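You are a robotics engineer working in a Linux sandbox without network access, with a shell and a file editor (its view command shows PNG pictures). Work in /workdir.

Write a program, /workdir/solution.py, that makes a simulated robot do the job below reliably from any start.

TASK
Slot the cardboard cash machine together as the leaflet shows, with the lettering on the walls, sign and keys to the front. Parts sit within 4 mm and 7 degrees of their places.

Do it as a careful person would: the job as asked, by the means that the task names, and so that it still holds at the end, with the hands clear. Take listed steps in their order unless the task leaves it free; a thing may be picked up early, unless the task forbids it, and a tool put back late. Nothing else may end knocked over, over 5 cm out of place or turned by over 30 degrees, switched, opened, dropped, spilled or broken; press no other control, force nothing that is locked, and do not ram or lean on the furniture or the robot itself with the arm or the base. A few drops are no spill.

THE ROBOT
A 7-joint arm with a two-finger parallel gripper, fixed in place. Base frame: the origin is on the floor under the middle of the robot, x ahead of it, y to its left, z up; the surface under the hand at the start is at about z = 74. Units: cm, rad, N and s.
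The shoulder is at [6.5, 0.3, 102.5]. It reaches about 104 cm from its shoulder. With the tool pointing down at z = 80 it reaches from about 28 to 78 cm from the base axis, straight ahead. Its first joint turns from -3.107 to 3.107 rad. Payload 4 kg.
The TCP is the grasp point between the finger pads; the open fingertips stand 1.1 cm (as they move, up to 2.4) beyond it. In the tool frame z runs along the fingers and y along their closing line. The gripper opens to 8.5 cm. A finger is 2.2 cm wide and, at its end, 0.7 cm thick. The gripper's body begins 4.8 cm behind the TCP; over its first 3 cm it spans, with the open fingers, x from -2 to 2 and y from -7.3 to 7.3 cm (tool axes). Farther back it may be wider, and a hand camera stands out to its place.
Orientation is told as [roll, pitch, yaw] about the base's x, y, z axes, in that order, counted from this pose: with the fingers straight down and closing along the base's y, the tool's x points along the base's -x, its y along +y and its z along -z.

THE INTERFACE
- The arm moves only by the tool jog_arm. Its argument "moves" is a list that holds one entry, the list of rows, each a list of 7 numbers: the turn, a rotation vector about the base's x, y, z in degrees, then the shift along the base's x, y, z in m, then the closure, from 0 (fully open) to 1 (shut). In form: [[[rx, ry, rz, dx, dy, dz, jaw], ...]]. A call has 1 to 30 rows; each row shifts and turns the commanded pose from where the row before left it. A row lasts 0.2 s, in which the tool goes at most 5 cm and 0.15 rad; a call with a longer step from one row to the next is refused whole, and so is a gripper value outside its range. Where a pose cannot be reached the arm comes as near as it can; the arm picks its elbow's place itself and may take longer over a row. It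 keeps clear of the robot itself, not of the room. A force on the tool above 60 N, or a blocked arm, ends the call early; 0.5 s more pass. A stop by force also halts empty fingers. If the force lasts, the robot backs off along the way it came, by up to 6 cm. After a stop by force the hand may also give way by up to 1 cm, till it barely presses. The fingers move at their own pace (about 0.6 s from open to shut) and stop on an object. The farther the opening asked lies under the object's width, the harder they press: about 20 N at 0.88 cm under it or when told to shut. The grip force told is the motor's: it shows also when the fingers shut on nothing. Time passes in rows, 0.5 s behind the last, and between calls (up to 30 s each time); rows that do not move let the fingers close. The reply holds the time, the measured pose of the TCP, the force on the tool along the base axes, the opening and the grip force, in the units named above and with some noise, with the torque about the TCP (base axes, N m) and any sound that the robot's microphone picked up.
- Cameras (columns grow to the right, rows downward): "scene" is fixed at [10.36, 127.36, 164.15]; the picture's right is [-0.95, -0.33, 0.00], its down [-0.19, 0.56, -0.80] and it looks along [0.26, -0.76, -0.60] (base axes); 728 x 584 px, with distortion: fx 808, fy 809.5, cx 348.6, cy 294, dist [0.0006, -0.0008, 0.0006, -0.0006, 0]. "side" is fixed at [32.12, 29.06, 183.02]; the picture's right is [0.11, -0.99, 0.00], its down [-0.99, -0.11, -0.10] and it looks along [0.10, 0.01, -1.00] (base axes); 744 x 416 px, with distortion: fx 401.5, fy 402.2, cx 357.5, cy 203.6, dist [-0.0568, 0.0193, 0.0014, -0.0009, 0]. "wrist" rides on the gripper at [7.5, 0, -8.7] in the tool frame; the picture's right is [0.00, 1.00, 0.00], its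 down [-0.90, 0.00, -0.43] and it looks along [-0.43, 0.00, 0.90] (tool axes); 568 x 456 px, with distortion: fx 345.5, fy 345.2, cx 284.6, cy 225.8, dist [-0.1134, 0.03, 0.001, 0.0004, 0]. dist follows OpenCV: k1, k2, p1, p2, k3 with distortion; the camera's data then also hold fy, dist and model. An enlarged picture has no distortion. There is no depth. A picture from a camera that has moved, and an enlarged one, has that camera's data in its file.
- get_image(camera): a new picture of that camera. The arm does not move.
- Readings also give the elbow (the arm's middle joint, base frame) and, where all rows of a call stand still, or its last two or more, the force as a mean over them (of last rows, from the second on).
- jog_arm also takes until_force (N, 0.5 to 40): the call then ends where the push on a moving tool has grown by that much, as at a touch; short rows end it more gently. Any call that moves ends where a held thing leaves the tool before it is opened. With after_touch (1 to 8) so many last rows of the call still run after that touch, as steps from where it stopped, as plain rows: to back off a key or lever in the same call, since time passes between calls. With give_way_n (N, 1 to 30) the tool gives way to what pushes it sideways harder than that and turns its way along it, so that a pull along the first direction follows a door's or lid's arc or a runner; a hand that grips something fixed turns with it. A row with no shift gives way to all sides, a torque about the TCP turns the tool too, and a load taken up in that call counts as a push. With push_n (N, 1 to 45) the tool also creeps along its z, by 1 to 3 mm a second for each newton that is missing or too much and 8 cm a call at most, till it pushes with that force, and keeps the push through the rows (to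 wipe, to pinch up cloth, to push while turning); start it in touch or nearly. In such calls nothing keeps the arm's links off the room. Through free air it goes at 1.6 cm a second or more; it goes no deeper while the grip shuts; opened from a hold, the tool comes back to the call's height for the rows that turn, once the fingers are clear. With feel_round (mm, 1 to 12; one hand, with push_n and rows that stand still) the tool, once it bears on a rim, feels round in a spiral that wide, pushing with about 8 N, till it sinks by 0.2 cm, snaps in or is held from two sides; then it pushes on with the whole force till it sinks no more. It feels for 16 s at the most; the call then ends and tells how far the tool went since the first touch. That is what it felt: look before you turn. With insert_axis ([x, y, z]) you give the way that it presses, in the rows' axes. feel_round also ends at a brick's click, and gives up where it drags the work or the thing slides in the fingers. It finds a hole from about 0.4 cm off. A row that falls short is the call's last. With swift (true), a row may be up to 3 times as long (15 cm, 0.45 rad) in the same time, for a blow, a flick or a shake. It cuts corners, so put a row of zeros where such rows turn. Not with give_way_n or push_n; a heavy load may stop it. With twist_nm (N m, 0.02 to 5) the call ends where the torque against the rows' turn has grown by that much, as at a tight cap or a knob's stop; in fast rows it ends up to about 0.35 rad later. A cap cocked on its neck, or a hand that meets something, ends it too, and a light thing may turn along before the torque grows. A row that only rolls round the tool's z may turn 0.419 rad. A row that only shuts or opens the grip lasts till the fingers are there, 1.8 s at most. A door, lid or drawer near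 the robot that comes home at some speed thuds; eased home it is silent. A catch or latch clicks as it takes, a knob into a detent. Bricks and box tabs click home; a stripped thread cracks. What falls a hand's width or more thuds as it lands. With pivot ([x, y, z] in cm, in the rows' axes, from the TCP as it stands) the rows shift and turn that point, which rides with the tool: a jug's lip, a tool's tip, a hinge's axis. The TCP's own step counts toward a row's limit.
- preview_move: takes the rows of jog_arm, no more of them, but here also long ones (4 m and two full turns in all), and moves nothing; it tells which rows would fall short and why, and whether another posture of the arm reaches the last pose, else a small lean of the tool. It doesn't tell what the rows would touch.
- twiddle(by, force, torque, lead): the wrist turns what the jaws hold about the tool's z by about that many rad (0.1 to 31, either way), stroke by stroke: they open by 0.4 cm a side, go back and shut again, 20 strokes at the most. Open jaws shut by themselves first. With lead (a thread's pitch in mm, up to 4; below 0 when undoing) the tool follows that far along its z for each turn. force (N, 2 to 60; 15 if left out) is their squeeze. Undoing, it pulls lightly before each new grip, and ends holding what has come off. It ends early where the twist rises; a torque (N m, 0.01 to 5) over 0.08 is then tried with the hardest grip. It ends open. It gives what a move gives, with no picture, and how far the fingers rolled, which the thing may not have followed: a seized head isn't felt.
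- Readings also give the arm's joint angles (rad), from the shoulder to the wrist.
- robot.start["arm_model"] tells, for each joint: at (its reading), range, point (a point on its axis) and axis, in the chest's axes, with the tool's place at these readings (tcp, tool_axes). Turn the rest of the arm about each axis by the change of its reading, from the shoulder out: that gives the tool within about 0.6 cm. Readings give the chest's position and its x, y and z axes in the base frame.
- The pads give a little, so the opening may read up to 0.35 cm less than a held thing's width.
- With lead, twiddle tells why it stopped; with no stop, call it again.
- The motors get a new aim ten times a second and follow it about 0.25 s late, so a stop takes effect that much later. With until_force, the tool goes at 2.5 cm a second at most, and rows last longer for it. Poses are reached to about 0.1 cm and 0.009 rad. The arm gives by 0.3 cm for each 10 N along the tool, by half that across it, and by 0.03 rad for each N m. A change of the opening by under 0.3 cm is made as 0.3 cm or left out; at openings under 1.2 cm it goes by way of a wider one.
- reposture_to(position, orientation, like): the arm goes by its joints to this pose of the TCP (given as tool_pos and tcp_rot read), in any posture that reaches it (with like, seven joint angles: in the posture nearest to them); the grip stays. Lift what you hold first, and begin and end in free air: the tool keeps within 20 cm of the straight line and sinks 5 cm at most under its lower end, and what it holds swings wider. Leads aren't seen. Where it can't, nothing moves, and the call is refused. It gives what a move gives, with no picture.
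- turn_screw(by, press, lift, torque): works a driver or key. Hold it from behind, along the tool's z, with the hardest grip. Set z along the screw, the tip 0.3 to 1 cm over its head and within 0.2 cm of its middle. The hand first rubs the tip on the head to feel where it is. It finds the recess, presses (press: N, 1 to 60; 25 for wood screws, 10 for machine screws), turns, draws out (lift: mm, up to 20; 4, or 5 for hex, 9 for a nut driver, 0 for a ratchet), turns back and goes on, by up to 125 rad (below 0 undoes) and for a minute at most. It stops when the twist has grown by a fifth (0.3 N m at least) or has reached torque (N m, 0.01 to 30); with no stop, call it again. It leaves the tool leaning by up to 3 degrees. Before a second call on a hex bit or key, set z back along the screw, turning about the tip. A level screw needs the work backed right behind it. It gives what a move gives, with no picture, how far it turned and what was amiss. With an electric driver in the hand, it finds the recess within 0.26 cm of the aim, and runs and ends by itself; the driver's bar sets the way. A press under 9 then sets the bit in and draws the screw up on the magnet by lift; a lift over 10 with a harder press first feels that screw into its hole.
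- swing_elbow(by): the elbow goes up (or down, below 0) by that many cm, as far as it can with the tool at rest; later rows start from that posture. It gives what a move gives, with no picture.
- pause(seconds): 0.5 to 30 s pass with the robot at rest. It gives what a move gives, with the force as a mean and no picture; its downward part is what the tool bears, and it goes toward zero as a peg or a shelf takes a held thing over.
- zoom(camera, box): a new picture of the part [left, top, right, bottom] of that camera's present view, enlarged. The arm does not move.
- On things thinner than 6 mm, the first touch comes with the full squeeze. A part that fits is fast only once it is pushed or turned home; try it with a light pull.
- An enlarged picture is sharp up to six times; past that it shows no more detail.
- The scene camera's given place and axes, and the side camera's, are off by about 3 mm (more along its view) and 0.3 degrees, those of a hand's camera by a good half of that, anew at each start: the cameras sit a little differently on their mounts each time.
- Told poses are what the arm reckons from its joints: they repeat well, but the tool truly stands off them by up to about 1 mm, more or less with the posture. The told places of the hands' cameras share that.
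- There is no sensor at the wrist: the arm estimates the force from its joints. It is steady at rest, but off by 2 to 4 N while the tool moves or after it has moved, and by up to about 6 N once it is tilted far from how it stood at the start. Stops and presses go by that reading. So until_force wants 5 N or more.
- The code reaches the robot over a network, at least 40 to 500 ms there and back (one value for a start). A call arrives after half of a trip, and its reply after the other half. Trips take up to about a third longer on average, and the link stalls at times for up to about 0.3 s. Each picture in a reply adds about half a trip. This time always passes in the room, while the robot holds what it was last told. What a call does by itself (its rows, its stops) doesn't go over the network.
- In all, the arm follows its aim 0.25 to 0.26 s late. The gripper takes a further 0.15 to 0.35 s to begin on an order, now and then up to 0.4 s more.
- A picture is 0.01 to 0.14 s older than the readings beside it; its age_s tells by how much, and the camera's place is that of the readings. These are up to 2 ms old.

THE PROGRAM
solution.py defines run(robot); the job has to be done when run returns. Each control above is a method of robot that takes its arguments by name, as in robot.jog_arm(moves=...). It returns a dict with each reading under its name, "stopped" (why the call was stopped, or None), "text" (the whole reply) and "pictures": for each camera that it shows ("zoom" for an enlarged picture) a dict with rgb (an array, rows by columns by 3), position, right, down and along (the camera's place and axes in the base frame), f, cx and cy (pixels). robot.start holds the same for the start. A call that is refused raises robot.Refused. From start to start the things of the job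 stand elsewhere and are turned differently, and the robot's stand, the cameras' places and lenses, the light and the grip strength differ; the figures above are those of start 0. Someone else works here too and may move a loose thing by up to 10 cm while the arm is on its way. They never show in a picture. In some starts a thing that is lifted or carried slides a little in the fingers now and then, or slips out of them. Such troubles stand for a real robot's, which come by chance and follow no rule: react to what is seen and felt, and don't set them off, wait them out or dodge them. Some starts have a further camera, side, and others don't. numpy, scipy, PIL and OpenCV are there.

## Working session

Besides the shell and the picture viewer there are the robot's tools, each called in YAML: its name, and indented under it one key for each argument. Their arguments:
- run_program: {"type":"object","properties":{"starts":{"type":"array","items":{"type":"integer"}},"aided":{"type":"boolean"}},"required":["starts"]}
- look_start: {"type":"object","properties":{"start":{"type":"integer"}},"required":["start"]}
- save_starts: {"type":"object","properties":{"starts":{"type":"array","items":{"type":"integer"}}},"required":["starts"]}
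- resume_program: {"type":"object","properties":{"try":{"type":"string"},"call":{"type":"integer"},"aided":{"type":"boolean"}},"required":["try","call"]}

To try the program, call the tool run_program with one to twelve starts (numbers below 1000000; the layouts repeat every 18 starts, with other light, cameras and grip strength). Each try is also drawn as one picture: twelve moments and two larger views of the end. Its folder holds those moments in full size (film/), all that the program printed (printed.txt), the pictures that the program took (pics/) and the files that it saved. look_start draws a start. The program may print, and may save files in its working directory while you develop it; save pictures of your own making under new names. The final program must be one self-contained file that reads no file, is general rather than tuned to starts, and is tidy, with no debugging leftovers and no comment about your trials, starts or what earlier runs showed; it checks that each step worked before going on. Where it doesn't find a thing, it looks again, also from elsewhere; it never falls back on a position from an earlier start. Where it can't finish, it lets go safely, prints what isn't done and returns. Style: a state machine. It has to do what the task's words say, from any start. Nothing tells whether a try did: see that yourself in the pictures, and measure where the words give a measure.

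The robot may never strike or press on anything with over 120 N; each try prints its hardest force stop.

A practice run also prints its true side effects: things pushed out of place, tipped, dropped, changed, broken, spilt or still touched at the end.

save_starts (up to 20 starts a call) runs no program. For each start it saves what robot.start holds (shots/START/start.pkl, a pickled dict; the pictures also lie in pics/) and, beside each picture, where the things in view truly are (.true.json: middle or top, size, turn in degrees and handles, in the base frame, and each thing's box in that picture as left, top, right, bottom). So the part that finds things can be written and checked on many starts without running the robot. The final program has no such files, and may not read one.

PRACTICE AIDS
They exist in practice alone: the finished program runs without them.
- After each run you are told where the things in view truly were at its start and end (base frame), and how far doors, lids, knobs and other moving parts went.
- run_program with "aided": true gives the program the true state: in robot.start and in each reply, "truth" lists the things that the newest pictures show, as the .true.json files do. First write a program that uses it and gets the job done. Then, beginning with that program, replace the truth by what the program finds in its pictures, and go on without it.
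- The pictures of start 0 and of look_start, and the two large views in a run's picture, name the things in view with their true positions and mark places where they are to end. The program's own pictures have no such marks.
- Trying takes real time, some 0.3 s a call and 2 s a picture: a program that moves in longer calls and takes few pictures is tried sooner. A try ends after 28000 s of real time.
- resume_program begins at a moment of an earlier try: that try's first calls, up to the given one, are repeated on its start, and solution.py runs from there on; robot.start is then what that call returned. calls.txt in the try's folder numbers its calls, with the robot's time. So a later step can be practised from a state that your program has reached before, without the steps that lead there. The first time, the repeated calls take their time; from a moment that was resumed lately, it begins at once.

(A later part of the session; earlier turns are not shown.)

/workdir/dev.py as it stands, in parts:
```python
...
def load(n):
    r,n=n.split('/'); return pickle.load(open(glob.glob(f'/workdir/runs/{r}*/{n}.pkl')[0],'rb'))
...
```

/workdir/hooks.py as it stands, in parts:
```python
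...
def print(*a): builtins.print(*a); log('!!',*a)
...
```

```bash
cd /workdir && sed -n 230,500p src/g_job.py; cat src/z_run.py; cat build.py hooks.py
```

```text
        scene = eyes.look('scene') if self.setbacks else eyes.lenses['scene']
        fit = find_kit(scene)
        if fit.support < 0.6:
            raise Setback('the kit is not to be seen')
        bench.kit = pose(np.r_[fit.T[:2, 3], SURFACE - TABLE], turn(Z, np.degrees(unstep(fit.T)[5])))
        if self.arm.joints[1] < -0.3 or abs(self.arm.joints[2]) > 0.9:
            self.arm.reposture(self.vantage((-8, -15, 0), 40))
        sightings, pads = [], []
        for heading in (-90, 90, 180):
            self.fly(self.vantage((0, 0, 0), 27, heading))
            view = eyes.look('wrist', apply(bench.kit, BASE.corners))
            sightings.append((view, Fit(BASE, bench.kit, spread(0.6, 0.7), [view], most=500)))
        for prism in PADS.prisms:
            view = eyes.look('wrist', apply(self.arm.tool, Shape(prism).corners))
            view.hand = []
            basis = spread(0.3, 0.3, pivot=eyes.on_hand[:3, 3])
            pads.append((view, Fit(PADS, self.arm.tool, basis, [view]), self.arm.tool))
        if min(fit.support for _, fit in sightings) < 0.6:
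            raise Setback('the base is not clearly seen')
        bench.kit, eyes.mounts['wrist'] = calibrate(sightings, bench.kit, pads)
        bench.set_scene_camera([scene])
        return self.choose

    def choose(self):
        """Take up the next part of the leaflet."""
        left = [p for p in PARTS if p not in self.bench.fitted]
        if not left:
            return self.finish
        if left[0] is not self.part:
            self.part, self.setbacks = left[0], 0
        return self.plan if all(p in self.bench.at for p in left) else self.scan

    def scan(self):
        """Look along the table for the parts that are missing, further afield each time."""
        bench, views = self.bench, []
        for x, distance in ((-18, 31), (-4, 44), (-26, 44)):
            missing = [p for p in PARTS if p not in bench.at]
            if not missing:
                break
            stops = np.linspace(8, -42, 5) if x == -18 else np.linspace(-48, 42, 6)
            here = apply(inv(bench.kit), self.arm.tool[:3, 3])[1]
            for i, y in enumerate(stops if abs(here - stops[0]) < abs(here - stops[-1]) else stops[::-1]):
                self.fly(self.vantage((x, y, MAT), distance))
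                views.append(self.eyes.look('wrist'))
                if i in (0, len(stops) - 1):
                    far = stops[np.argsort(-abs(stops - y))[[0, len(stops) // 2]]]
                    views.append(self.eyes.look('scene', apply(bench.kit, [(x + u, v + w, 0) for u in (-9, 9)
                                                                           for v in far for w in (-5, 5)])))
            bench.find(missing, views)
        if self.part not in bench.at:
            raise Setback('it is nowhere to be seen')
        return self.plan

    # Taking a part

    def plan(self):
        """Choose a grasp that serves at the part's place too; failing that, one to set it down anew."""
        part, bench, chain = self.part, self.bench, self.arm.chain
        here, bodies = bench.kit @ bench.at[part], bench.bodies(part)
        places = [bench.kit @ part.place @ twin for twin in part.twins]
        takes = [here] + [tipped(chain, part, here)] * (bench.at[part] is part.rack and part.shape in (SIDE, BACK))
        best, least = None, np.inf
        for extra, (way, taken) in enumerate((w, t) for w in part.ways for t in takes):
            grasp = choose_grasp(chain, part, here, taken, places, way @ bench.kit[:3, :3].T, bodies)
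            if grasp and grasp.cost + 0.3 * extra < least:
                best, least = grasp, grasp.cost + 0.3 * extra
            if least < 1.6:
                break
        self.staging, self.grasp = best is None, best or self.regrasp(here, places, bodies)
        return self.approach

    def regrasp(self, here, places, bodies):
        """A grasp that sets the part down on a free spot from which it can be fitted."""
        part, kit, chain = self.part, self.bench.kit, self.arm.chain
        spots = grid(CUTTING_MAT.low + 4, CUTTING_MAT.high - 4, 1.0, MAT + 1)
        spot = spots[Obstacles(bodies[2:]).gaps(apply(kit, spots), 12.0).argmax()]
        lying = min(ATTITUDES, key=lambda R: norm(R[2] - here[2, :3]))
        for R in (np.eye(3), lying):
            for heading in range(0, 360, 45):
                stage = kit @ resting(part.shape, pose(spot, turn(Z, heading) @ R)[None])[0]
                if choose_grasp(chain, part, stage, stage, places, part.ways[0] @ kit[:3, :3].T, bodies):
                    grasp = choose_grasp(chain, part, here, here, [stage], np.array([0.5 * Z, 0 * Z]), bodies)
                    if grasp:
                        return grasp
        raise Setback('there is no way to take hold of it')

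    def approach(self):
        """Bring the open hand before the part, and see that all is as it was."""
        part, bench, grasp = self.part, self.bench, self.grasp
        here, tool = bench.kit @ bench.at[part], grasp.taken @ grasp.tool
        before = self.backed_off(tool, here)
        self.fly(self.arm.chain.within_reach(before, NEAREST - 0.5, FARTHEST + 0.2), grasp.opening,
                 [tool, shifted(tool, 2.5 * Z)])
        seen = bench.sight(part, self.eyes.look('wrist', apply(here, 1.15 * part.shape.corners)))
        loose = [p for p in bench.unracked() if p is not part]
        if loose:
            corners = np.vstack([apply(bench.kit @ bench.at[p], 1.3 * p.shape.corners) for p in loose])
            bench.check_loose(self.eyes.look('scene', corners), part)
        if seen is None:
            del bench.at[part]
        if seen is None or any(p not in bench.at for p in loose):
            raise Setback('something has been moved')
        shift, angle = apart(here, seen)
        if shift > 0.6 or angle > 6:
            bench.at[part] = inv(bench.kit) @ seen
            raise Setback('it has been shifted')
        grasp.taken = seen @ inv(here) @ grasp.taken
        return self.grip

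    def grip(self):
        """Go in with care, close the fingers, and check what is between them."""
        arm, grasp = self.arm, self.grasp
        tool = grasp.taken @ grasp.tool
        back = -apply(inv(tool), arm.tool[:3, 3])[2]
        arm.move(tool @ pose((0, 0, 0.4 - back)))
        for goal in (tool @ pose((0, 0, -0.5)), tool):
            arm.move(goal, stride=0.45, until_force=7)
            if apart(arm.tool, goal)[0] > 0.35:
                raise Setback('the hand met something on its way in')
        if not arm.pinch(grasp.width):
            arm.grip(grasp.opening)
            raise Setback('the fingers did not close on it as they should')
        grasp.tool = grasp.tool @ step(unstep(inv(tool) @ arm.tool) * SLIDING)
        self.held, self.goal, self.hunt, self.looks = inv(grasp.tool), grasp.goal, Hunt(self.part.play), 0
        self.came_from = self.bench.at.pop(self.part)
        arm.move(shifted(arm.tool, 1.8 * self.way_out()), stride=0.9)
        self.check_hold()
        return self.carry

    def carry(self):
        """Bring the part above its goal."""
        tool = self.goal @ inv(self.held)
        hover = self.grasp.way[0] + HOVER * Z - self.part.shy * self.bench.kit[:3, 0] * (not self.staging)
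        self.fly(shifted(tool, hover), then=[shifted(tool, d) for d in self.grasp.way])
        self.check_hold()
        return self.insert if self.staging else self.align

    # Fitting it

    def align(self):
        """See how the part sits in the fingers and where its seat is."""
        part, bench, arm = self.part, self.bench, self.arm
        self.looks += 1
        if self.looks > 7:
            raise Setback('it does not go in')
        slide = unstep(self.held @ self.grasp.tool) * (SLIDING if part.shape is not DECK else 1)
        T = arm.tool @ step(slide) @ inv(self.grasp.tool)
        views, kit = bench.close_up(part, T)
        fit = bench.in_hand(part, T, views, kit)
        if fit.support < 0.5:
            raise Setback('it is not in the fingers as it was taken')
        self.held = inv(arm.tool) @ fit.T
        seat = bench.seat(part, fit.T, views, kit)
        self.goal = pose(apply(seat, part.place[:3, 3]), (seat @ inv(bench.kit) @ self.grasp.goal)[:3, :3])
        if part.shape in (ROLL, ROLLER):
            axis = 2 if part.shape is ROLL else 1
            lean = Rotation.align_vectors([self.goal[:3, axis]], [fit.T[:3, axis]])[0].as_matrix()
            self.goal[:3, :3] = lean @ fit.T[:3, :3]
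        shift, angle = apart(T, fit.T)
        if shift < 0.6 and angle < 4:
            return self.insert
        self.hunt = Hunt(part.play)
        self.steer([np.r_[self.offset()[:2], max(self.offset()[2], self.grasp.way[0, 2] + HOVER)]], True, stride=1)
        return self.align

    def line_up(self, aim):
        """Set the part square, just above the beginning of its way."""
        target = self.grasp.way[0] + aim + 0.45 * Z
        for i in range(3):
            askew = apart(self.arm.tool @ self.held, self.goal)[1] > (0.35, 0.6, 1.0)[i]
            if askew or norm((self.offset() - target)[:2]) > 0.15 or i == 0:
                self.steer([target + 0.35 * Z, target], askew, stride=0.6)

    def press(self, aim, force, first=()):
        """Lower the part along its way until it bears on something. Tells how high above its goal it is."""
        way, offsets = self.grasp.way, list(first)
        while True:
            z = (offsets or [self.offset()])[-1][2]
            while z > -0.3 and len(offsets) < 20:
                z -= 0.3 if 0.9 < z < way[0, 2] - 0.6 else 0.15
                offsets.append(along(way, z) + aim)
            free = self.steer(offsets, until_force=force)
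            if not free or z <= -0.3 or self.offset()[2] > z + 0.3:
                return self.offset()[2]
            offsets = []

    def insert(self):
        """Lower the part. Where it catches, lift it a little and try where the seat is then likeliest."""
        way, axes, first = self.grasp.way, self.bench.kit[:3, :3], []
        entry, aim = way[0, 2], axes @ self.hunt.aim()
        self.line_up(aim)
        for _ in range(3):
            height, before = self.press(aim, 6, first), np.inf
            while min(0.2, entry / 2) < height < before - 0.15 and abs(height - entry) > min(0.25, entry / 2):
                height, before = self.press((self.offset() - along(way, height)) * (1, 1, 0), 9), height
            if height < min(0.25, entry / 2):
                return self.release
            self.hunt.missed(axes.T @ (self.offset() - along(way, height)))
            aim = axes @ self.hunt.aim()
            first = [self.offset() + 0.3 * Z, along(way, height + 0.4) + aim]
        if self.staging:
            return self.release
        self.withdraw()
        return self.align

    def withdraw(self):
        """Lift the held part back along its way, until it is clear of its seat."""
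        way, now = self.grasp.way, self.offset()
        aside = now - along(way, now[2])
        self.steer([point + aside for point in (*way[::-1], way[0] + 0.8 * Z) if point[2] > now[2]] or [now], stride=0.8)

    def release(self):
        """Let go of the part and draw the hand back."""
        arm, T = self.arm, self.arm.tool @ self.held
        arm.grip(self.grasp.release)
        self.held = None
        at, rack = inv(self.bench.kit) @ T, self.part.rack
        self.bench.at[self.part] = rack if rack is not None and apart(at, rack)[0] < 0.5 else at
        arm.move(self.backed_off(arm.tool, T), stride=1.5)
        return self.plan if self.staging else self.verify

    def verify(self):
        """See that the part sits in its place."""
        part, bench = self.part, self.bench
        views, kit = bench.close_up(part, bench.kit @ bench.at[part])
        fit = Fit(part.shape, kit @ bench.at[part], spread(0.15, 1.5), views, bench.bodies(part, kit=kit)[3:])
        if fit.support < 0.45:
            del bench.at[part]
            raise Setback('it is not where it was let go')
        bench.at[part] = inv(kit) @ fit.T
        if misplaced(part, bench.at[part]) > 0.8:
            raise Setback('it does not sit in its place')
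        bench.fitted.append(part)
        return self.choose

    # Setbacks, and the end

    def recover(self):
        """After a setback: free the hand, and take the part up afresh."""
        arm = self.arm
        if self.part is None:
            return self.survey
        if self.holding():
            return self.set_down if self.staging else self.put_back
        self.held = None
        arm.set_jaw(min(OPEN, arm.width + 0.6))
        arm.move(arm.tool, arm.tool @ pose((0, 0, -4)), stride=1.5)
        return self.choose

    def put_back(self):
        """Take the held part back to where it came from."""
        grasp = self.grasp
        if norm(self.offset()[:2]) < 3:
            self.withdraw()
        self.goal, self.hunt, self.staging = grasp.taken, Hunt((0.1, 0.1)), True
        grasp.way, grasp.release = np.outer((1, 0), self.way_out()), grasp.opening
        return self.carry

    def set_down(self):
        """Lower the held part until it bears on something."""
        self.arm.move(shifted(self.arm.tool, (SURFACE - self.arm.tool[2, 3]) * Z), stride=0.4, until_force=6)
        return self.release

    def finish(self):
        """Leave the hand empty and clear of the work."""
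        if self.holding():
            self.set_down()()
        self.held = None
        if self.bench.kit is not None:
            self.fly(self.vantage((0, 0, 8), 38))


def run(robot):
    job = Job(robot)
    job.run(job.survey)
    left = [part.name for part in PARTS if part not in job.bench.fitted]
    print('Not fitted: ' + ', '.join(left) if left else 'The cash machine is together.')
import glob,sys,pickle,base64
# build.py            -> final;  build.py dev [upto=N] [limit=S] [from=RUN:label[:nth]]
src=''.join(open(f).read() for f in sorted(glob.glob('/workdir/src/[a-y]_*.py')))
if sys.argv[1:2]==['dev']:
    o={}
    for a in sys.argv[2:]:
        k,v=a.split('=')
        if k=='from':
            run,label,*n=v.split('/'); L=pickle.load(open(glob.glob(f'/workdir/runs/{run}')[0]+'/log.pkl','rb'))
            call,label,data=[s for s in L['states'] if s[1]==label][int(n[0]) if n else 0]
            o.update(state=base64.b64encode(data).decode(),at=label.split(':')[1],call=call); print('resume',run,'call',call)
        elif k=='tail': o['tail']=v
        else: o[k]=int(v)
    src+='\n\nOPTIONS='+repr(o)+'\n'+open('/workdir/hooks.py').read()+(open(o['tail']).read() if 'tail' in o else '')
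else: src+=open('/workdir/src/z_run.py').read()
open('/workdir/solution.py','w').write(src)
compile(src,'solution.py','exec'); print(len(src.splitlines()),'lines')
import pickle,time,io,base64,zlib,traceback,builtins
np.set_printoptions(precision=2,suppress=True,linewidth=200,floatmode='fixed')
def show(T):
    d=unstep(T); return np.r_[d[:3],np.degrees(d[3:])]
LOG=dict(calls=0,views=[],fits=[],label='',t0=time.time(),states=[],sim=0,brief=[])
_f=open('dev.txt','w',buffering=1)
def log(*a): builtins.print(*a,file=_f)
def print(*a): builtins.print(*a); log('!!',*a)
JOB=[None]
def hook(robot):
    def wrap(name):
        f=getattr(robot,name)
        def g(**k):
            t=time.time(); LOG['calls']+=name!='preview_move' or COUNT_PREVIEW
            try: r=f(**k)
            except robot.Refused as e: log('   REFUSED',name,e); raise
            if 'tool_pos' in r:
                LOG['sim']=r['t']; j=JOB[0]; off=''
                if j is not None and j.held is not None and j.goal is not None:
                    j.arm.note(r); off=f"off {j.bench.kit[:3,:3].T@j.offset()} rot {np.degrees(j.bench.kit[:3,:3].T@Rotation.from_matrix((j.arm.tool@j.held@inv(j.goal))[:3,:3]).as_rotvec())}"
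                log(f"   {LOG['calls']} {name[:3]}",len(k['moves'][0]) if 'moves' in k else '',*[f'{x[:2]}={k[x]}' for x in k if x not in('moves','position','orientation','like')],'t',r['t'],off or r['tool_pos'],'F',r['contact_force'],'w',r['gripper_width'],r['grip_force'],*(('q',np.round(r['joint angles'],1).tolist()) if len(k.get('moves',[[0]*9])[0])>8 and 'until_force' not in k else ()),f'{time.time()-t:.0f}s',(r['stopped'] or '')[:48],*[f'{x}:{r[x]}' for x in r if x not in KEYS0])
            elif name=='preview_move' and 'fall' in r['text']: log('   preview',len(k['moves'][0]),r['text'][:300])
            return r
        setattr(robot,name,g)
    for n in ('jog_arm','reposture_to','preview_move','zoom','get_image','swing_elbow','pause'): wrap(n)
COUNT_PREVIEW=True
KEYS0={'stopped','text','t','tool_pos','tcp_rot','contact_force','torque','gripper_width','grip_force','joint angles','elbow','chest position','chest axes','pictures',"joints allow a turn about the tool's z of",'mean force'}
_look=Eyes.look
def look(self,name,points=None):
    v=_look(self,name,points); v.call=LOG['calls']
    LOG['views'].append(dict(call=v.call,name=name,T=v.T,tool=self.arm.tool,width=self.arm.width,joints=self.arm.joints,label=LOG['label'])); return v
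Eyes.look=look
SHAPES={id(v):k for k,v in list(globals().items()) if isinstance(v,Shape)}
_fit=Fit.__init__
def fit(self,shape,guess,basis,views,*a,**k):
    _fit(self,shape,guess,basis,views,*a,**k); n=SHAPES.get(id(shape),'group'); calls=[getattr(v,'call',0) for v in views]
    if not LOG.get('quiet'):
        log('     fit',n,calls,show(inv(guess)@self.T),f'{self.support:.2f}/{self.merit:.2f}',self.count,'sd',norm(self.doubt[:3],axis=1))
        LOG['fits'].append(dict(name=n,guess=guess,basis=basis,T=self.T,calls=calls,viewT=[v.T for v in views],label=LOG['label'],support=self.support,matches=[(getattr(m[0],'call',0),m[0].project(apply(self.T,m[1])).astype(np.float32),m[4].astype(np.float32)) for m in self.matches]))
Fit.__init__=fit
def quiet(name,tell=None):
    f=globals()[name]
    def g(*a,**k):
        LOG['quiet']=True; t=time.time()
        try: r=f(*a,**k)
        finally: LOG['quiet']=False
        if tell: log('    ',name,tell(r,*a),f'{time.time()-t:.0f}s')
        return r
    globals()[name]=g
quiet('find_kit'); quiet('search',lambda r,p,t,kit,b:(p.name,None if r is None else show(inv(kit)@r)))
quiet('choose_grasp',lambda g,*a:g and f"c{g.cost:.2f} w{g.width} o{g.opening:.1f} r{g.release:.1f} tcp{g.tool[:3,3]} z{g.tool[:3,2]} cam{g.tool[:3,0]}")
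_like=likeness
def likeness(shape,fit,tints):
    r=_like(shape,fit,tints)
    if not LOG.get('quiet'): log(f'     like {r:.2f}')
    return r
class P(pickle.Pickler):
    def persistent_id(self,o):
        if isinstance(o,Part): return ('part',o.name)
        if o is JOB[0].robot: return ('robot',0)
        if isinstance(o,np.ndarray):
            if o.size>20000: return ('none',0)
            for p in PARTS:
                if o is p.rack: return ('rack',p.name)
        if isinstance(o,type) and globals().get(o.__name__) is o and o.__name__ in('Job','Arm','Eyes','Pilot','Bench','Chain','View','Grasp','Hunt'): return ('class',o.__name__)
def snapshot(j):
    b=io.BytesIO(); P(b,protocol=2).dump(j); return zlib.compress(b.getvalue())
def restore(data,robot):
    PART={p.name:p for p in PARTS}
    class U(pickle.Unpickler):
        def persistent_load(self,i): return {'part':lambda:PART[i[1]],'robot':lambda:robot,'none':lambda:None,'rack':lambda:PART[i[1]].rack,'class':lambda:globals()[i[1]]}[i[0]]()
    return U(io.BytesIO(zlib.decompress(data))).load()
class Halt(BaseException): pass
def trace(name):
    f=getattr(Job,name)
    def g(self):
        JOB[0]=self; LOG['label']=f'{self.part.name if self.part else ""}:{name}'
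        if name=='choose' and len(self.bench.fitted)>=LOG.get('upto',99): raise Halt
        if time.time()-LOG['t0']>LOG.get('limit',1e9): raise Halt
        log(f"== {LOG['label']} call {LOG['calls']} real {time.time()-LOG['t0']:.0f}")
        try: LOG['states'].append((LOG['calls'],LOG['label'],snapshot(self)))
        except Exception as e: log('snapshot failed',e)
        if name=='choose': dump()
        if name=='finish' and self.part not in self.bench.fitted and not self.holding():
            log('!! SKIP'); self.bench.fitted.append(self.part); self.bench.at.setdefault(self.part,pose((0,0,-30))); self.held=None; LOG['skips']=LOG.get('skips',0)+1
            if LOG['skips']<3: return self.choose
        r=f(self)
        if name=='verify': log('     seated',self.part.name,show(inv(self.part.place)@self.bench.at[self.part]))
        return r
    setattr(Job,name,g)
for n in [n for n in 'survey choose scan plan approach grip carry align align_again insert release verify recover finish set_down put_back inspect'.split() if hasattr(Job,n)]: trace(n)
def dump(**k): pickle.dump({**LOG,**k},open('log.pkl','wb'))
def run(robot):
    hook(robot); LOG.update(OPTIONS)
    if 'state' in OPTIONS:
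        j=restore(base64.b64decode(OPTIONS['state']),robot); state=getattr(j,OPTIONS['at']); LOG['calls']=OPTIONS['call']; LOG['state']=None
    else: j=Job(robot); state=j.survey
    JOB[0]=j
    try: j.run(state)
    except Halt: pass
    except Exception: print(traceback.format_exc()[-900:])
    finally: dump(kit=j.bench.kit,mounts=j.eyes.mounts)
    builtins.print('fitted',len(j.bench.fitted),'sim',LOG['sim'],'real',round(time.time()-LOG['t0']))
PATIENCE=OPTIONS.get('patience',3)
```

```bash
cd /workdir && cat t13.py t12.py firsts.py brief.py dev.py sub.py t15.py; ls runs | tail -20; nproc
```

```text
from dev import *
import sys
RV={}
def cases(runs,name,labels=('align','verify','approach')):
    out=[]
    for r in runs:
        if r not in RV: RV[r]=runviews('runs/'+r)
        L,V=RV[r]; by={v.call:v for v in V}; last={}
        for f in L['fits']:
            if f['name']==name and f['label'].split(':')[1] in labels and (by[f['calls'][0]].name=='wrist'): last[f['calls'][0]]=f
        for f in last.values():
            vs=[by[c] for c in f['calls']]
            for v,T in zip(vs,f['viewT']): v.T=T
            out.append([vs,f['T'],f['label'],r])
    return out
def quality(f):
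    w=[]
    for v,p,px,n,worth in f.matches:
        r=((v.project(apply(f.T,p))-px)*n).sum(1); w.append(np.mean((worth>0.1)*np.exp(-0.5*(r/1.0)**2)))
    return np.mean(w) if w else 0
class Quick(Fit):
    @staticmethod
    def search(sets,total,scale): return np.zeros(len(total))
def total(make,x,C,update=False):
    S=make(*x); q=[]
    for c in C:
        f=(Fit if update else Quick)(S,c[1],spread(0.12,1.5),c[0],(),200); q.append(quality(f))
        if update: c[1]=f.T
    return np.mean(q)
def tune(make,x,C,steps=(0.1,0.05,0.025)):
    x=np.array(x,float)
    for h in steps:
        total(make,x,C,True); best=total(make,x,C)
        for i in range(len(x)):
            for sgn in (1,-1):
                moved=False
                while True:
                    y=x.copy(); y[i]+=sgn*h; q=total(make,y,C)
                    if q>best+0.001: x,best,moved=y,q,True
                    else: break
                if moved: break
        print(h,x,round(best,3),flush=True)
    return x
def sheet(S,C,out='v/o.png',n=6):
    ims=[]
    for c in C:
        f=Fit(S,c[1],spread(0.12,1.5),c[0],(),300); ims+=[draw(v,[f]) for v in c[0]]
    montage(ims[:n],3,out,(640,512))
if __name__=='__main__':
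    R=['012_start0','012_start5']
    C=cases(R,'MOTOR'); C=[c for c in C if len(c[0])==2][::2]; print(len(C),total(lambda:MOTOR,[],C))
    def motor(a,w,h,r,d,b,c):
        return Shape(*soft_box((0.6-a/2,0,0),(a,w,h),r,'yellow'),Prism('x',0.5,c,circle(0,0,d),colour='metal',rims=(0,1)),Prism('x',c-.02,b,circle(0,0,d),colour='metal',rims=(0,1)),spacing=0.15)
    x=tune(motor,[3.7,2.2,1.9,0.2,1.9,3.1,2.5],C); sheet(motor(*x),C[::2])
from dev import *
import sys
def fits(run,calls,out,cols=3,size=(640,512),raw=False):
    L,V=runviews(run); ims=[]
    for c in calls:
        v=next(v for v in V if v.call==c)
        im=np.ascontiguousarray(cv2.imread(v.file))
        if not raw:
            last={}
            for f in L['fits']:
                for cc,px,w in f['matches']:
                    if cc==c: last[f['name']]=(px,w)
            for px,w in last.values():
                for q,ww in zip(px,w): cv2.circle(im,tuple(np.rint(q*16).astype(int)),14,(0,255,0) if ww>.15 else (0,0,255),-1,cv2.LINE_AA,4)
        cv2.putText(im,f'{c} {v.label}',(5,18),0,0.6,(255,255,0),2)
        ims.append(im)
    montage(ims,cols,out,size)
if __name__=='__main__':
    a=[x for x in sys.argv[2:] if x!='raw']
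    fits('runs/'+sys.argv[1],[int(x) for x in a],'v/o.png',cols=2 if len(a) in(2,4) else min(3,len(a)),raw='raw' in sys.argv)
import sys,re
# calls of the first wrist view in a state, for each part named
run,state,*parts=sys.argv[1:]; out=[]; T=open(f'runs/{run}/dev.txt').read()
for p in parts:
    both=p.endswith('+'); m=re.search(rf'== {p.rstrip("+")}[a-z ]*:{state} call (\d+)',T); out+=[int(m[1])+1]+[int(m[1])+2]*both
print(*out)
import sys,re,glob
# one line per part: presses (contact offsets), looks, time, seated
for d in sorted(sum((glob.glob('runs/'+a) for a in sys.argv[1:]),[])):
    print('###',d); part=None; row=''; t0=0; st=''
    for l in open(d+'/dev.txt'):
        m=re.match(r'== (.*):(\w+) call (\d+) real (\d+)',l)
        if m:
            st=m[2]
            if st=='plan' and m[1]!=part:
                if part: print(f'{part[:11]:11} @{c0} {int(m[4])-t0}s',row[:330])
                part=m[1]; row=''; t0=int(m[4]); c0=m[3]
            if st=='align': row+=' L'
            tl=int(m[4])
        elif l.startswith('!!'): row+=' !'+l.split(':')[-1].strip()[:26]+'!'
        elif 'seated' in l: row+=' S'+re.sub(r'\s+',' ',l[l.index('['):].strip().replace('0.','.'))
        elif st=='insert' and ' un=' in l:
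            o=re.search(r'off \[(.*?)\]',l)[1].split(); row+=' ('+','.join(str(round(float(x)*100)) for x in o)+')'
        if 'heard' in l: row+=' H:'+l.split('heard:')[1].strip()
    print(f'{part[:11]:11} @{c0} {tl-t0}s',row[:330])
import pickle,glob,os,time,json
for f in sorted(glob.glob('/workdir/src/[a-y]_*.py')): exec(compile(open(f).read(),f,'exec'))
np.set_printoptions(precision=3,suppress=True,linewidth=200)
from montage import montage
def load(n):
    r,n=n.split('/'); return pickle.load(open(glob.glob(f'/workdir/runs/{r}*/{n}.pkl')[0],'rb'))
def show(T): 
    d=unstep(T); return np.r_[d[:3],np.degrees(d[3:])]
def draw(v,fits=(),shapes=()):
    im=np.ascontiguousarray(v.rgb[...,::-1]).clip(0,255).astype(np.uint8)
    for f in fits:
        for vv,p,px,n,w in f.matches:
            if vv is v:
                for q,ww in zip(v.project(apply(f.T,p)),w): cv2.circle(im,tuple(np.rint(q*16).astype(int)),14,(0,255,0) if ww>.15 else (0,0,255),-1,cv2.LINE_AA,4)
    for s,T in shapes:
        P=apply(T,s.edges[:,0]); P=P[v.sees(P,[(s,T)])]
        for q in v.project(P): cv2.circle(im,tuple(np.rint(q*16).astype(int)),12,(255,255,0),-1,cv2.LINE_AA,4)
    return im
def ortho(views,o,u,v,ur,vr,s=40):
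    import ortho as O
    return O.ortho([dict(rgb=w.rgb.clip(0,255).astype(np.uint8),w=w) for w in views],o,u,v,ur,vr,s,proj=lambda p,P:p['w'].project(P))
def picture(path):
    d=json.load(open(path[:-4]+'.json')); d['rgb']=cv2.imread(path)[...,::-1]; return d
def runviews(d):
    L=pickle.load(open(d+'/log.pkl','rb')); out=[]
    files=sorted(f for f in glob.glob(d+'/pics/*.png') if not os.path.basename(f).startswith('000'))
    for f,m in zip(files,L['views']):
        v=View(picture(f)); v.T=m['T']; v.name=m['name']; v.call=m['call']; v.file=f; v.tool=m['tool']; v.label=m['label']
        v.hand=[(hand(round(m['width'],1),m['name']!='wrist'),m['tool'])]; out.append(v)
    return L,out
NAMES={'battery':'red battery','motor':'yellow motor','receipt roll':'white receipt roll','card sleeve':'card sleeve','money':'play money bundle','key block':'key block'}
def truth(s):
    t={}
    for f in glob.glob(f'/workdir/shots/{s%18}/pics/*.true.json'):
        for x in json.load(open(f))['things']: t[x['name']]=x
    return t
PART={p.name:p for p in PARTS}
def sub(p,*pairs):
    s=open(p).read()
    for a,b in pairs:
        assert s.count(a)==1,(p,a,s.count(a)); s=s.replace(a,b)
    open(p,'w').write(s)
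def cut(p,a,b,new):
    s=open(p).read(); i=s.index(a); j=s.index(b,i+1) if b else len(s)
    open(p,'w').write(s[:i]+new+s[j:])
from t13 import *
class A: pass
for r in ['012_start0','012_start5']:
    L,V=runviews('runs/'+r); by={v.call:v for v in V}; seen=set()
    for f in L['fits']:
        if f['label'].endswith(':align') and f['name']!='group' and f['calls'][0] not in seen:
            seen.add(f['calls'][0]); part=PART[f['label'].split(':')[0]]
            vs=[by[c] for c in f['calls']]
            for v,T in zip(vs,f['viewT']): v.T=T
            m=next(m for m in L['views'] if m['call']==f['calls'][0])
            if part.name not in seen or (part.name=='motor' and f['calls'][0]==93): held=inv(m['tool'])@f['guess']; seen.add(part.name)
            a=A(); a.tool=m['tool']; a.width=m['width']; b=Bench(a,None); b.kit=L['kit']
            t=time.time()
            for views in (vs,vs[:1]):
                fit=b.in_hand(part,a.tool@held,views,b.kit); print(part.name,f['calls'] if views is vs else '   wrist',show(inv(a.tool@held)@fit.T).round(2),round(fit.support,2),round(fit.merit,2),end=' | ')
            print(round(time.time()-t,1))
011_start0
011_start1
011_start10
011_start11
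011_start12
011_start13
011_start14
011_start16
011_start17
011_start3
011_start7
011_start8
012_start0
012_start5
013_start0
013_start5
014_start0
014_start3
014_start5
014_start9
2
```

```bash
cd /workdir && python brief.py '014*' | cut -c1-330
```

```text
### runs/014_start0
battery     @29 89s  L (-1,4,59) (4,-8,61) (-10,0,61) L (-3,5,62) (2,-4,60) (11,9,5) S[ .02 -.07 -.06 -.05 -.28 -179.77]
motor       @61 89s  L (0,-2,70) (5,2,70) (-9,3,70) L (0,-6,60) (-3,8,62) (10,1,61) L (2,-11,61) (-16,-6,65) (4,19,5) S[ .06 -.03 -.03 1.52 -.48 -.16]
receipt rol @99 54s  L (-3,5,27) (3,3,5) S[ .01 -.12 .01 -.11 .06 59.10]
card sleeve @120 178s  L (-7,-1,56) (6,3,57) (-3,0,56) L (7,-7,64) (-2,10,63) (-5,-10,63) L (5,-2,62) (-11,9,60) (10,10,63) L (-12,-10,60) (11,-6,60) (9,-26,61) L (5,14,61) (-18,8,62) (22,-6,62) L (-7,-25,60) (-8,28,1) S[ .00 .04 .00 -.16 -.55 .51]
right beare @180 81s  L (1,6,122) (0,-9,120) (-3,5,121) L (-6,2,121) (8,-7,120) (1,21,7) S[ .08 -.04 -.04 .77 .45 -.12]
left bearer @210 84s  L (0,-1,123) (1,6,124) (3,-3,122) L (5,-14,123) (-3,19,8) S[ .08 -.07 -.01 -.18 -.10 .06]
back roller @239 45s  L (-3,6,6) S[ .06 -.12 -.00 .32 -.01 .20]
front rolle @259 53s  L (-6,1,10) S[ .05 -.02 .10 .74 .83 .16]
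money       @279 49s  L (4,-2,-3) S[ -.07 -.07 .03 -.15 .11 179.87]
right side  @298 179s  L (-1,0,122) (-4,-1,122) (0,23,106) L (1,3,131) (-3,-8,129) (3,12,129) L (0,-14,130) (-10,10,129) (1,-23,129) L (19,2,126) (9,-11,128) (22,18,128) L (-32,-6,124) (-7,34,8) S[ .00 -.11 .00 .11 -.29 .01]
left side w @350 59s  L (-4,3,1) S[-.01 .04 .07 -.25 .06 .45]
front wall  @369 75s  L (-5,3,531) (-6,6,256) (-11,9,3) S[.05 .05 .11 .00 .42 .03]
back wall   @391 80s  L (4,-1,973) (-3,-3,366) (1,4,-1) S[ .13 -.12 -.11 .53 -.11 .04]
screen      @413 72s  L (-5,-2,362) (1,10,16) S[ .09 -.04 -.09 .04 .61 .17]
deck        @433 394s  L (-5,11,100) (3,-5,99) (0,-3,98) L (2,7,104) (-4,-15,106) (-9,3,106) L (20,11,67) (21,7,67) (1,24,67) (-1,27,67) (20,-22,68) (19,-15,68) L (-21,4,124) (-6,-19,120) (8,17,122) L (-14,-21,139) (-21,-13,123) (4,-30,163) (-8,-27,145) (-13,-18,137) (-3,-29,151) (-8,-20,137) L !the machine is not where i! (-4,1
card        @539 66s  !something has been moved! !something has been moved! !something has been moved! !!! SKIP!
key block   @587 247s  L (-4,7,71) (4,-2,59) (-5,7,56) (-4,5,56) (-5,-2,56) (-6,-1,56) L (6,-1,38) (-11,-5,39) (15,3,35) L (4,12,35) (-3,-16,35) (5,-4,32) L (-11,19,45) (-11,0,42) (8,-12,37) L (7,12,17) (-18,6,39) (10,-6,31) L (-19,-12,31) (13,14,3) S[ .15 .14 -.03 .37 -2.85 2.07]
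roof        @650 37s  L (-3,7,-5) S[ .06 -.15 -.10 -.20 -.31 -.14]
sign        @668 57s  !something has been moved! !it has been shifted! !something has been moved! !!! SKIP!
### runs/014_start3
battery     @28 101s  L (2,2,61) (-5,-1,62) (5,-6,60) L (5,9,65) (-9,0,66) (0,-12,66) L (-12,5,64) (16,4,5) S[ -.05 -.00 -.05 -.13 -1.10 179.39]
motor       @65 162s  L (8,2,12) !it does not sit in its pla! L (-2,-8,67) (8,11,67) (-5,-2,66) L (7,-1,67) (-3,3,65) (-2,5,65) L (18,0,67) (1,-11,67) (-12,5,67) L (-8,-13,67) (-6,20,68) (11,-10,7) S[-.06 .06 .02 .13 .64 .00]
receipt rol @131 63s  L (8,-13,26) (1,-13,3) S[ -.06 .06 .01 .14 .30 179.67]
card sleeve @152 166s  L (7,2,74) (-8,-7,75) (1,4,72) L (1,-2,65) (-7,10,64) (0,-16,64) L (7,-7,58) (-18,3,60) (14,5,58) L (-7,5,62) (9,16,61) (-10,-9,59) L (15,-17,3) S[ -.05 -.01 .05 .21 .50 -179.75]
right beare @206 128s  L (-2,6,122) (2,-3,121) (9,-11,104) L (-2,10,117) (4,0,118) (-16,-20,119) L (-4,11,114) (0,-9,111) (0,29,114) L (7,13,123) (17,-24,11) S[-.05 -.09 .09 .25 -.35 -.17]
left bearer @251 139s  L (-3,-3,120) (7,7,119) (2,-4,119) L (-11,2,119) (6,-6,116) (-2,17,118) L (10,-20,81) (9,-18,4) S[-.01 .01 .01 -.01 -.15 -.05]
back roller @288 52s  L (11,4,16) S[-.05 -.06 .06 .35 .11 .21]
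front rolle @309 49s  L (13,-3,12) S[-.03 -.11 .05 .36 -.32 .08]
money       @331 45s  L (10,2,0) S[ .07 .16 -.01 .00 -.46 179.73]
right side  @351 162s  L (2,2,122) (1,-1,122) (0,-16,108) L (-3,15,120) (2,-7,122) (-8,6,121) L (4,13,127) (-7,-14,126) (9,3,128) L (-2,27,127) (9,-25,11) S[-.09 -.09 .08 .09 -.06 .12]
left side w @396 247s  L (10,0,127) (-7,-5,126) (-1,14,125) L (-3,-1,124) (4,-10,124) (-6,5,122) L (-10,-18,134) (10,17,134) (13,-19,135) L (-17,26,129) (11,8,128) (-17,6,127) L (7,-30,106) (0,27,124) (-18,-7,124) L (21,-9,122) (-19,-24,123) (-18,16,122) L (17,29,130) (27,8,127) (3,-29,14) S[-.06 -.10 -.01 .08 -.02 -.01]
front wall  @466 73s  L (-3,-2,168) (8,8,-4) S[-.09 .10 .05 .33 1.07 .12]
back wall   @487 371s  L (-2,-5,965) (7,1,368) (-9,-2,290) (12,2,291) (-11,-1,295) (-3,1,294) (-20,-6,294) (-17,-4,293) L (12,-21,1095) (13,-12,1090) (5,13,1099) (10,13,1096) (1,30,1103) (-1,19,1100) L (20,-19,1087) (29,-12,1078) (-7,-5,1093) (-32,-23,485) (-4,-16,278) (2,-17,278) (-23,5,279) (-20,5,279) L (-15,-19,948) (-28,-18
screen      @550 289s  L (-3,-4,422) (-4,-4,110) (-3,-4,30) (-2,-9,31) (2,7,32) (-2,4,29) (14,4,29) (11,5,28) L (-9,9,606) (-4,6,606) (11,-17,605) (4,-9,608) (-25,-9,606) (-17,-7,605) L (-6,13,600) (-10,13,599) (23,-10,601) (27,-10,601) (14,28,599) (16,32,599) L (0,-30,594) (-1,-29,594) (-13,17,591) (-17,19,591) (20,7,592) (20,6
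### runs/014_start5
battery     @28 55s  L (2,-1,64) (1,-2,64) (-6,5,4) S[ .05 .08 -.08 1.05 -4.23 179.66]
motor       @50 45s  L (2,0,-8) S[ .01 -.01 -.00 -.10 1.84 .13]
receipt rol @69 59s  L (1,2,7) (4,1,6) S[ .03 -.12 .00 -.15 .04 .26]
card sleeve @92 181s  L (1,0,56) (3,-1,56) (-9,9,54) L (-5,-1,57) (6,3,58) (2,-8,58) L (5,21,60) (-11,-9,57) (-5,11,53) L (14,3,60) (10,-13,60) (-18,-2,58) L (-9,-13,58) (10,9,60) (22,-11,60) L (-6,-21,60) (-18,12,1) S[ -.01 -.05 .00 .89 .01 -179.79]
right beare @153 54s  L (-6,10,85) (-7,11,1) S[ .16 -.08 -.09 .40 -.68 -.16]
left bearer @173 52s  !something has been moved! !there is no way to take ho! !there is no way to take ho! !!! SKIP!
back roller @196 135s  L !the machine is not where i! (-2,6,50) (-3,1,-1) L !the machine is not where i! (-1,0,55) (1,0,56) (-2,1,54) (-1,0,53) (-1,-8,53) (-3,-8,51) L !the machine is not where i!
### runs/014_start9
battery     @29 355s  L (0,-1,60) (3,1,60) (0,-1,60) L (3,-3,50) (-6,10,50) (-13,-8,48) L (7,9,50) (2,-14,52) (-9,8,51) L (13,4,51) (18,-14,51) (-14,-5,53) L (12,26,53) (-6,-27,52) (-6,26,53) L (-25,7,54) (24,6,54) (2,-17,54) L (13,17,54) (10,-7,54) (-11,5,55) L !it does not go in! (-1,-4,-1) L (-3,-2,62) (4,3,64) (1,-6,65) L (-
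motor       @140 58s  L (2,3,1) S[-.02 .05 -.04 -.27 .66 .10]
receipt rol @159 78s  L (3,1,377) (-6,-2,370) (-17,4,-3) S[ .04 -.07 -.02 .09 .18 .56]
card sleeve @182 458s  L (-4,3,61) (7,-6,62) (-1,0,61) L (6,5,60) (-7,2,60) (-3,-11,62) L (1,10,58) (-9,-10,58) (10,7,59) L (-16,17,57) (9,-10,57) (-14,-5,58) L (0,26,59) (21,-4,60) (10,-25,60) L (-14,16,59) (16,7,56) (-21,3,50) L (-6,-27,59) (13,20,60) (-27,-13,60) L !it does not go in! (2,0,6) L (2,-2,62) (-10,5,61) (1,0,63) L
right beare @313 88s  L (-16,5,86) (-13,4,90) (15,-9,115) (-11,6,99) L (-13,-3,78) (-14,-1,-11) S[ .11 -.06 -.04 .03 .10 -.05]
left bearer @343 160s  L (3,-4,105) (-8,12,91) (5,-11,111) L (5,9,113) (-4,-10,113) (2,6,113) L (2,0,106) (-5,-30,109) (-1,29,111) L (-21,3,-5) S[ .04 -.04 .00 .13 .06 .41]
back roller @387 52s  L (-2,2,9) S[.04 .09 .03 .29 .87 .13]
front rolle @407 58s  L (-7,-3,13) S[.06 .14 .09 .34 .10 .06]
money       @429 53s  L (0,6,3) S[ .11 -.11 .01 .18 .51 179.79]
right side  @449 676s  L (-2,5,110) (-2,-10,109) (0,6,109) L (7,-1,101) (-19,-2,77) (-19,-1,76) (16,-11,102) L (1,8,107) (3,28,108) (-4,-24,109) L (-6,11,106) (-7,-11,105) (8,26,107) L (24,12,104) (-23,18,103) (7,-28,105) L (6,-2,106) (-21,-20,106) (19,-15,107) L (-9,32,100) (23,-4,102) (-21,-4,84) (-19,1,77) L !it does not go i
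```

```bash
cd /workdir && grep -n "key block" runs/014_start0/dev.txt | head -30; python t12.py 014_start0 590 598 599 649 raw; python - <<'E'
import json,glob
for f in glob.glob('shots/0/pics/*.true.json')[:1]:
    for x in json.load(open(f))['things']:
        if 'key' in x['name'] or 'deck' in x['name'] or 'sleeve' in x['name']: print(x)
E
```

```text
24:     search ('key block', array([-21.66, -10.55,  -1.25,   1.89, -17.51, -12.59])) 1s
961:== key block:plan call 587 real 1702
963:== key block:approach call 587 real 1703
968:== key block:grip call 590 real 1708
974:== key block:carry call 595 real 1717
976:== key block:align call 597 real 1722
985:== key block:insert call 599 real 1725
995:== key block:align call 608 real 1785
1004:== key block:insert call 610 real 1788
1011:== key block:align call 616 real 1822
1020:== key block:insert call 618 real 1825
1027:== key block:align call 624 real 1858
1036:== key block:insert call 626 real 1861
1043:== key block:align call 632 real 1889
1052:== key block:insert call 634 real 1891
1059:== key block:align call 640 real 1922
1066:== key block:insert call 642 real 1924
1071:== key block:release call 646 real 1943
1074:== key block:verify call 648 real 1947
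1078:     seated key block [ 0.15  0.14 -0.03  0.37 -2.85  2.07]
1079:== key block:choose call 650 real 1949
{'name': 'card sleeve', 'centre': [34.4, 4.8, 77.5], 'size': [1.8, 6.2, 5.4], 'yaw': 61.0, 'tilt': 0, 'foot_top_z': [74.8, 80.2], 'box': [320, 2, 383, 78]}
{'name': 'deck panel', 'centre': [60.8, 57.5, 77.0], 'size': [20.4, 9.3, 2.1], 'yaw': -90.0, 'tilt': 0, 'foot_top_z': [76.0, 78.1]}
{'name': 'key block', 'centre': [33.3, 18.5, 75.4], 'size': [5.6, 4.4, 1.2], 'yaw': -102.0, 'tilt': 18, 'foot_top_z': [73.9, 76.8], 'box': [442, 6, 509, 66]}
```

View /workdir/v/o.png

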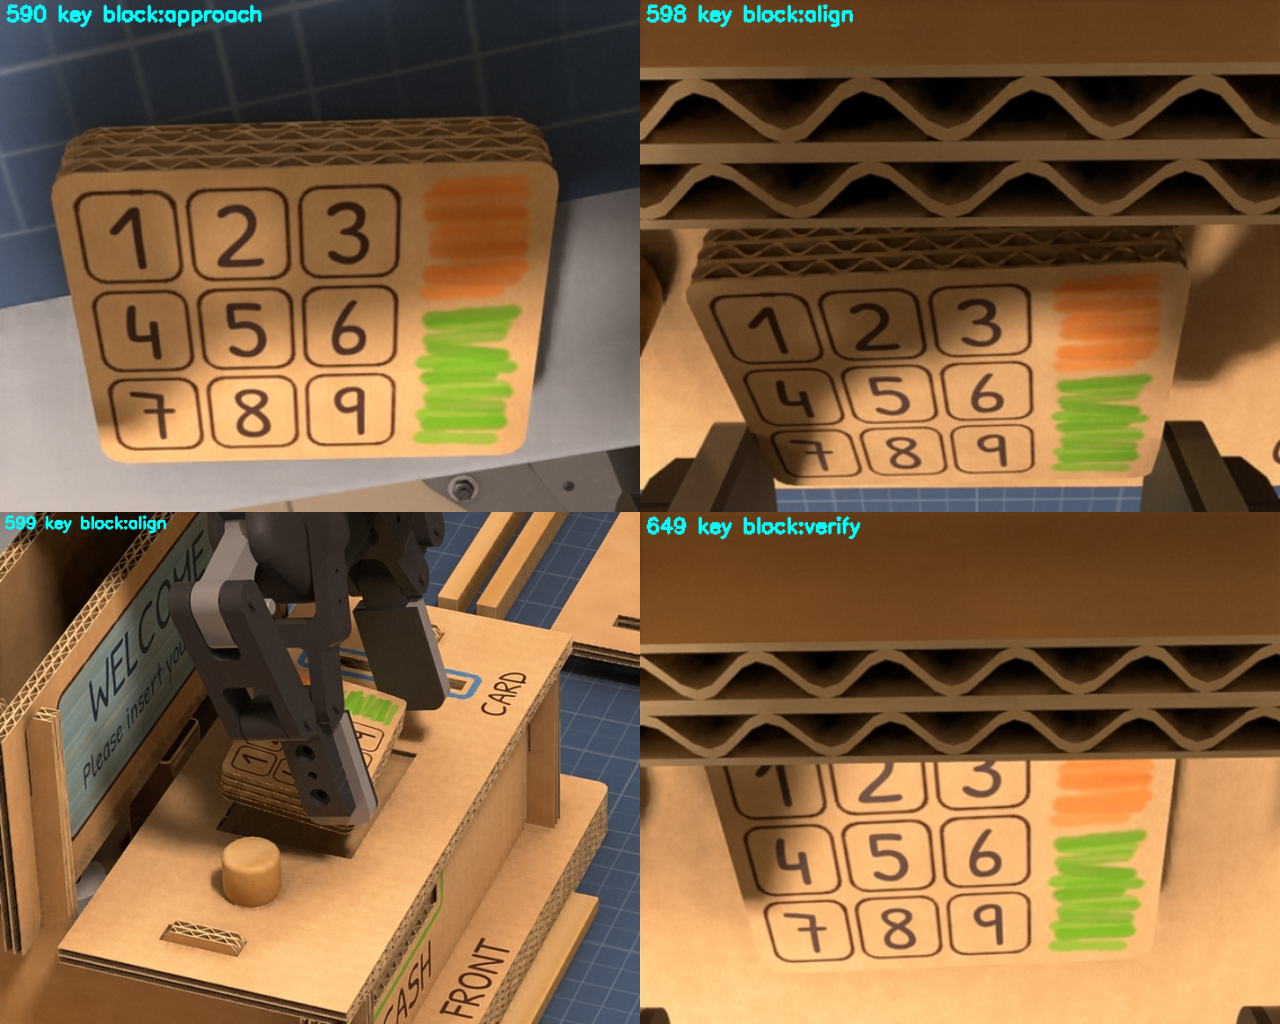

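```bash
cd /workdir && sed -n 961,1000p runs/014_start0/dev.txt | cut -c1-230; python t12.py 014_start0 590 598 599 649
```

```text
== key block:plan call 587 real 1702
     choose_grasp c2.68 w5.6 o6.6 r6.7 tcp[-1.63  0.00  1.99] z[-0.26  0.00 -0.97] cam[ 0.97  0.00 -0.26] 1s
== key block:approach call 587 real 1703
   589 jog 9 t 731.4 [31.04, 18.71, 79.96] F [-1.0, -0.2, 2.3] w 6.6 0.0 q [0.6, 0.4, -0.0, 2.3, -0.0, 0.3, -0.8] 2s 
     fit KEYS [590] [-0.29 -0.05  0.16 -0.47  4.57  1.77] 0.72/0.46 141 sd [0.03 0.00 0.04]
     fit KEYS [590] [ 0.01 -0.01  0.02 -0.79 -0.01  0.43] 0.72/0.47 141 sd [0.03 0.00 0.04]
     like 0.80
== key block:grip call 590 real 1708
   591 jog 1 t 732.3 [31.13, 18.79, 79.64] F [-0.5, 0.9, 1.2] w 6.6 0.1 1s 
   592 jog 5 un=7 t 733.9 [31.04, 18.62, 77.38] F [-1.7, -0.8, 1.2] w 6.6 0.1 1s 
   593 jog 1 un=7 t 734.7 [31.03, 18.6, 77.03] F [-0.3, 0.3, 1.5] w 6.6 0.1 1s 
   594 jog 1 t 736.0 [31.02, 18.58, 77.02] F [-1.7, 0.5, 1.6] w 5.68 16.6 3s 
   595 jog 2 t 737.0 off [-18.86 -11.10  -6.20] rot [  1.01 -12.88 -10.15] F [0.2, 1.0, -0.4] w 5.68 16.6 3s 
== key block:carry call 595 real 1717
   597 jog 12 t 740.1 off [ 0.04 -0.00  1.49] rot [ 0.01 -0.07 -0.48] F [-1.7, 1.0, 0.4] w 5.68 16.7 q [0.5, 0.9, -0.1, 1.2, -0.1, 1.4, -0.5] 5s 
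== key block:align call 597 real 1722
     fit group [598] [ 0.07 -0.13  0.04  0.03  0.09  0.16] 1.00/0.63 23 sd [0.04 0.03 0.05]
     fit group [599] [ 0.11 -0.12 -0.23 -0.07  0.05 -0.22] 0.89/0.51 492 sd [0.03 0.07 0.05]
     fit KEYS [598, 599] [ 0.05 -0.01  0.04 -0.02 -2.09 -0.01] 0.63/0.32 235 sd [0.01 0.01 0.01]
     fit KEYS [598, 599] [ 0.44 -0.03  0.08  0.18 -1.66  0.12] 0.68/0.41 198 sd [0.01 0.01 0.01]
     fit KEYS [598, 599] [-0.02 -0.02 -0.02 -0.04  0.27  0.13] 0.68/0.42 203 sd [0.01 0.01 0.01]
     fit KEYS [598, 599] [ 0.75  0.01  0.35  0.08 -1.13  0.08] 0.67/0.40 192 sd [0.00 0.00 0.00]
     fit KEYS [598, 599] [ 0.00  0.01  0.00 -0.01  0.12  0.08] 0.69/0.41 193 sd [0.00 0.00 0.00]
     fit group [598, 599] [ 0.04 -0.07 -0.03 -0.07 -0.02 -0.16] 0.91/0.64 405 sd [0.01 0.01 0.01]
== key block:insert call 599 real 1725
   600 jog 2 t 741.6 off [-0.05  0.18  0.75] rot [-0.01  0.29  0.22] F [-0.9, -0.7, 1.0] w 5.68 16.6 3s 
   601 jog 2 t 742.6 off [ 0.06 -0.00  0.76] rot [-0.01  0.29  0.11] F [-1.2, 0.0, 1.9] w 5.68 16.5 3s 
   602 jog 8 un=6 t 744.1 off [-0.04  0.07  0.71] rot [0.26 0.06 0.14] F [0.3, -0.4, 0.5] w 5.68 17.0 6s stopped in row 5: the force on the tool changed  stopped in row 5:the force on the tool changed by as much as was asked; the 
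   603 jog 7 un=9 t 745.9 off [ 0.04 -0.02  0.59] rot [ 0.15 -0.12  0.18] F [-0.2, -1.7, 0.7] w 5.63 17.1 9s stopped in row 6: the force on the tool changed  stopped in row 6:the force on the tool changed by as much as was asked; 
   604 jog 11 un=6 t 748.0 off [-0.05  0.07  0.56] rot [ 0.15 -0.06  0.18] F [0.0, 2.1, 2.4] w 5.63 16.7 8s stopped in row 8: the force on the tool changed  stopped in row 8:the force on the tool changed by as much as was asked; t
   605 jog 6 un=9 t 749.6 off [-0.04  0.05  0.56] rot [ 0.04 -0.06  0.21] F [-0.4, 2.2, 1.9] w 5.63 16.5 10s stopped in row 5: the force on the tool changed  stopped in row 5:the force on the tool changed by as much as was asked; 
   606 jog 11 un=6 t 751.6 off [-0.05 -0.02  0.56] rot [ 0.04 -0.06  0.21] F [-2.2, 0.1, 3.5] w 5.63 16.7 9s stopped in row 7: the force on the tool changed  stopped in row 7:the force on the tool changed by as much as was asked; 
   607 jog 6 un=9 t 753.2 off [-0.06 -0.01  0.56] rot [ 0.10 -0.12  0.19] F [-2.2, 0.1, 3.1] w 5.63 16.6 9s stopped in row 5: the force on the tool changed  stopped in row 5:the force on the tool changed by as much as was asked; t
   608 jog 1 t 754.0 off [-0.08 -0.03  1.11] rot [ 0.15 -0.12  0.18] F [-1.7, 0.1, 0.1] w 5.63 16.7 4s 
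== key block:align call 608 real 1785
     fit group [609] [ 0.05 -0.08 -0.05 -0.01 -0.03 -0.08] 1.00/0.70 19 sd [0.04 0.04 0.05]
     fit group [610] [ 0.17 -0.18 -0.16 -0.14  0.13  0.02] 0.92/0.50 495 sd [0.03 0.07 0.05]
     fit KEYS [609, 610] [-0.22 -0.03 -0.18  0.17  1.94  0.07] 0.69/0.36 202 sd [0.01 0.01 0.01]
     fit KEYS [609, 610] [-0.33 -0.01 -0.22  0.01 -2.72  0.11] 0.68/0.39 206 sd [0.01 0.01 0.01]
     fit KEYS [609, 610] [-0.00 -0.00 -0.00 -0.02 -0.04  0.10] 0.70/0.40 207 sd [0.01 0.00 0.01]
```

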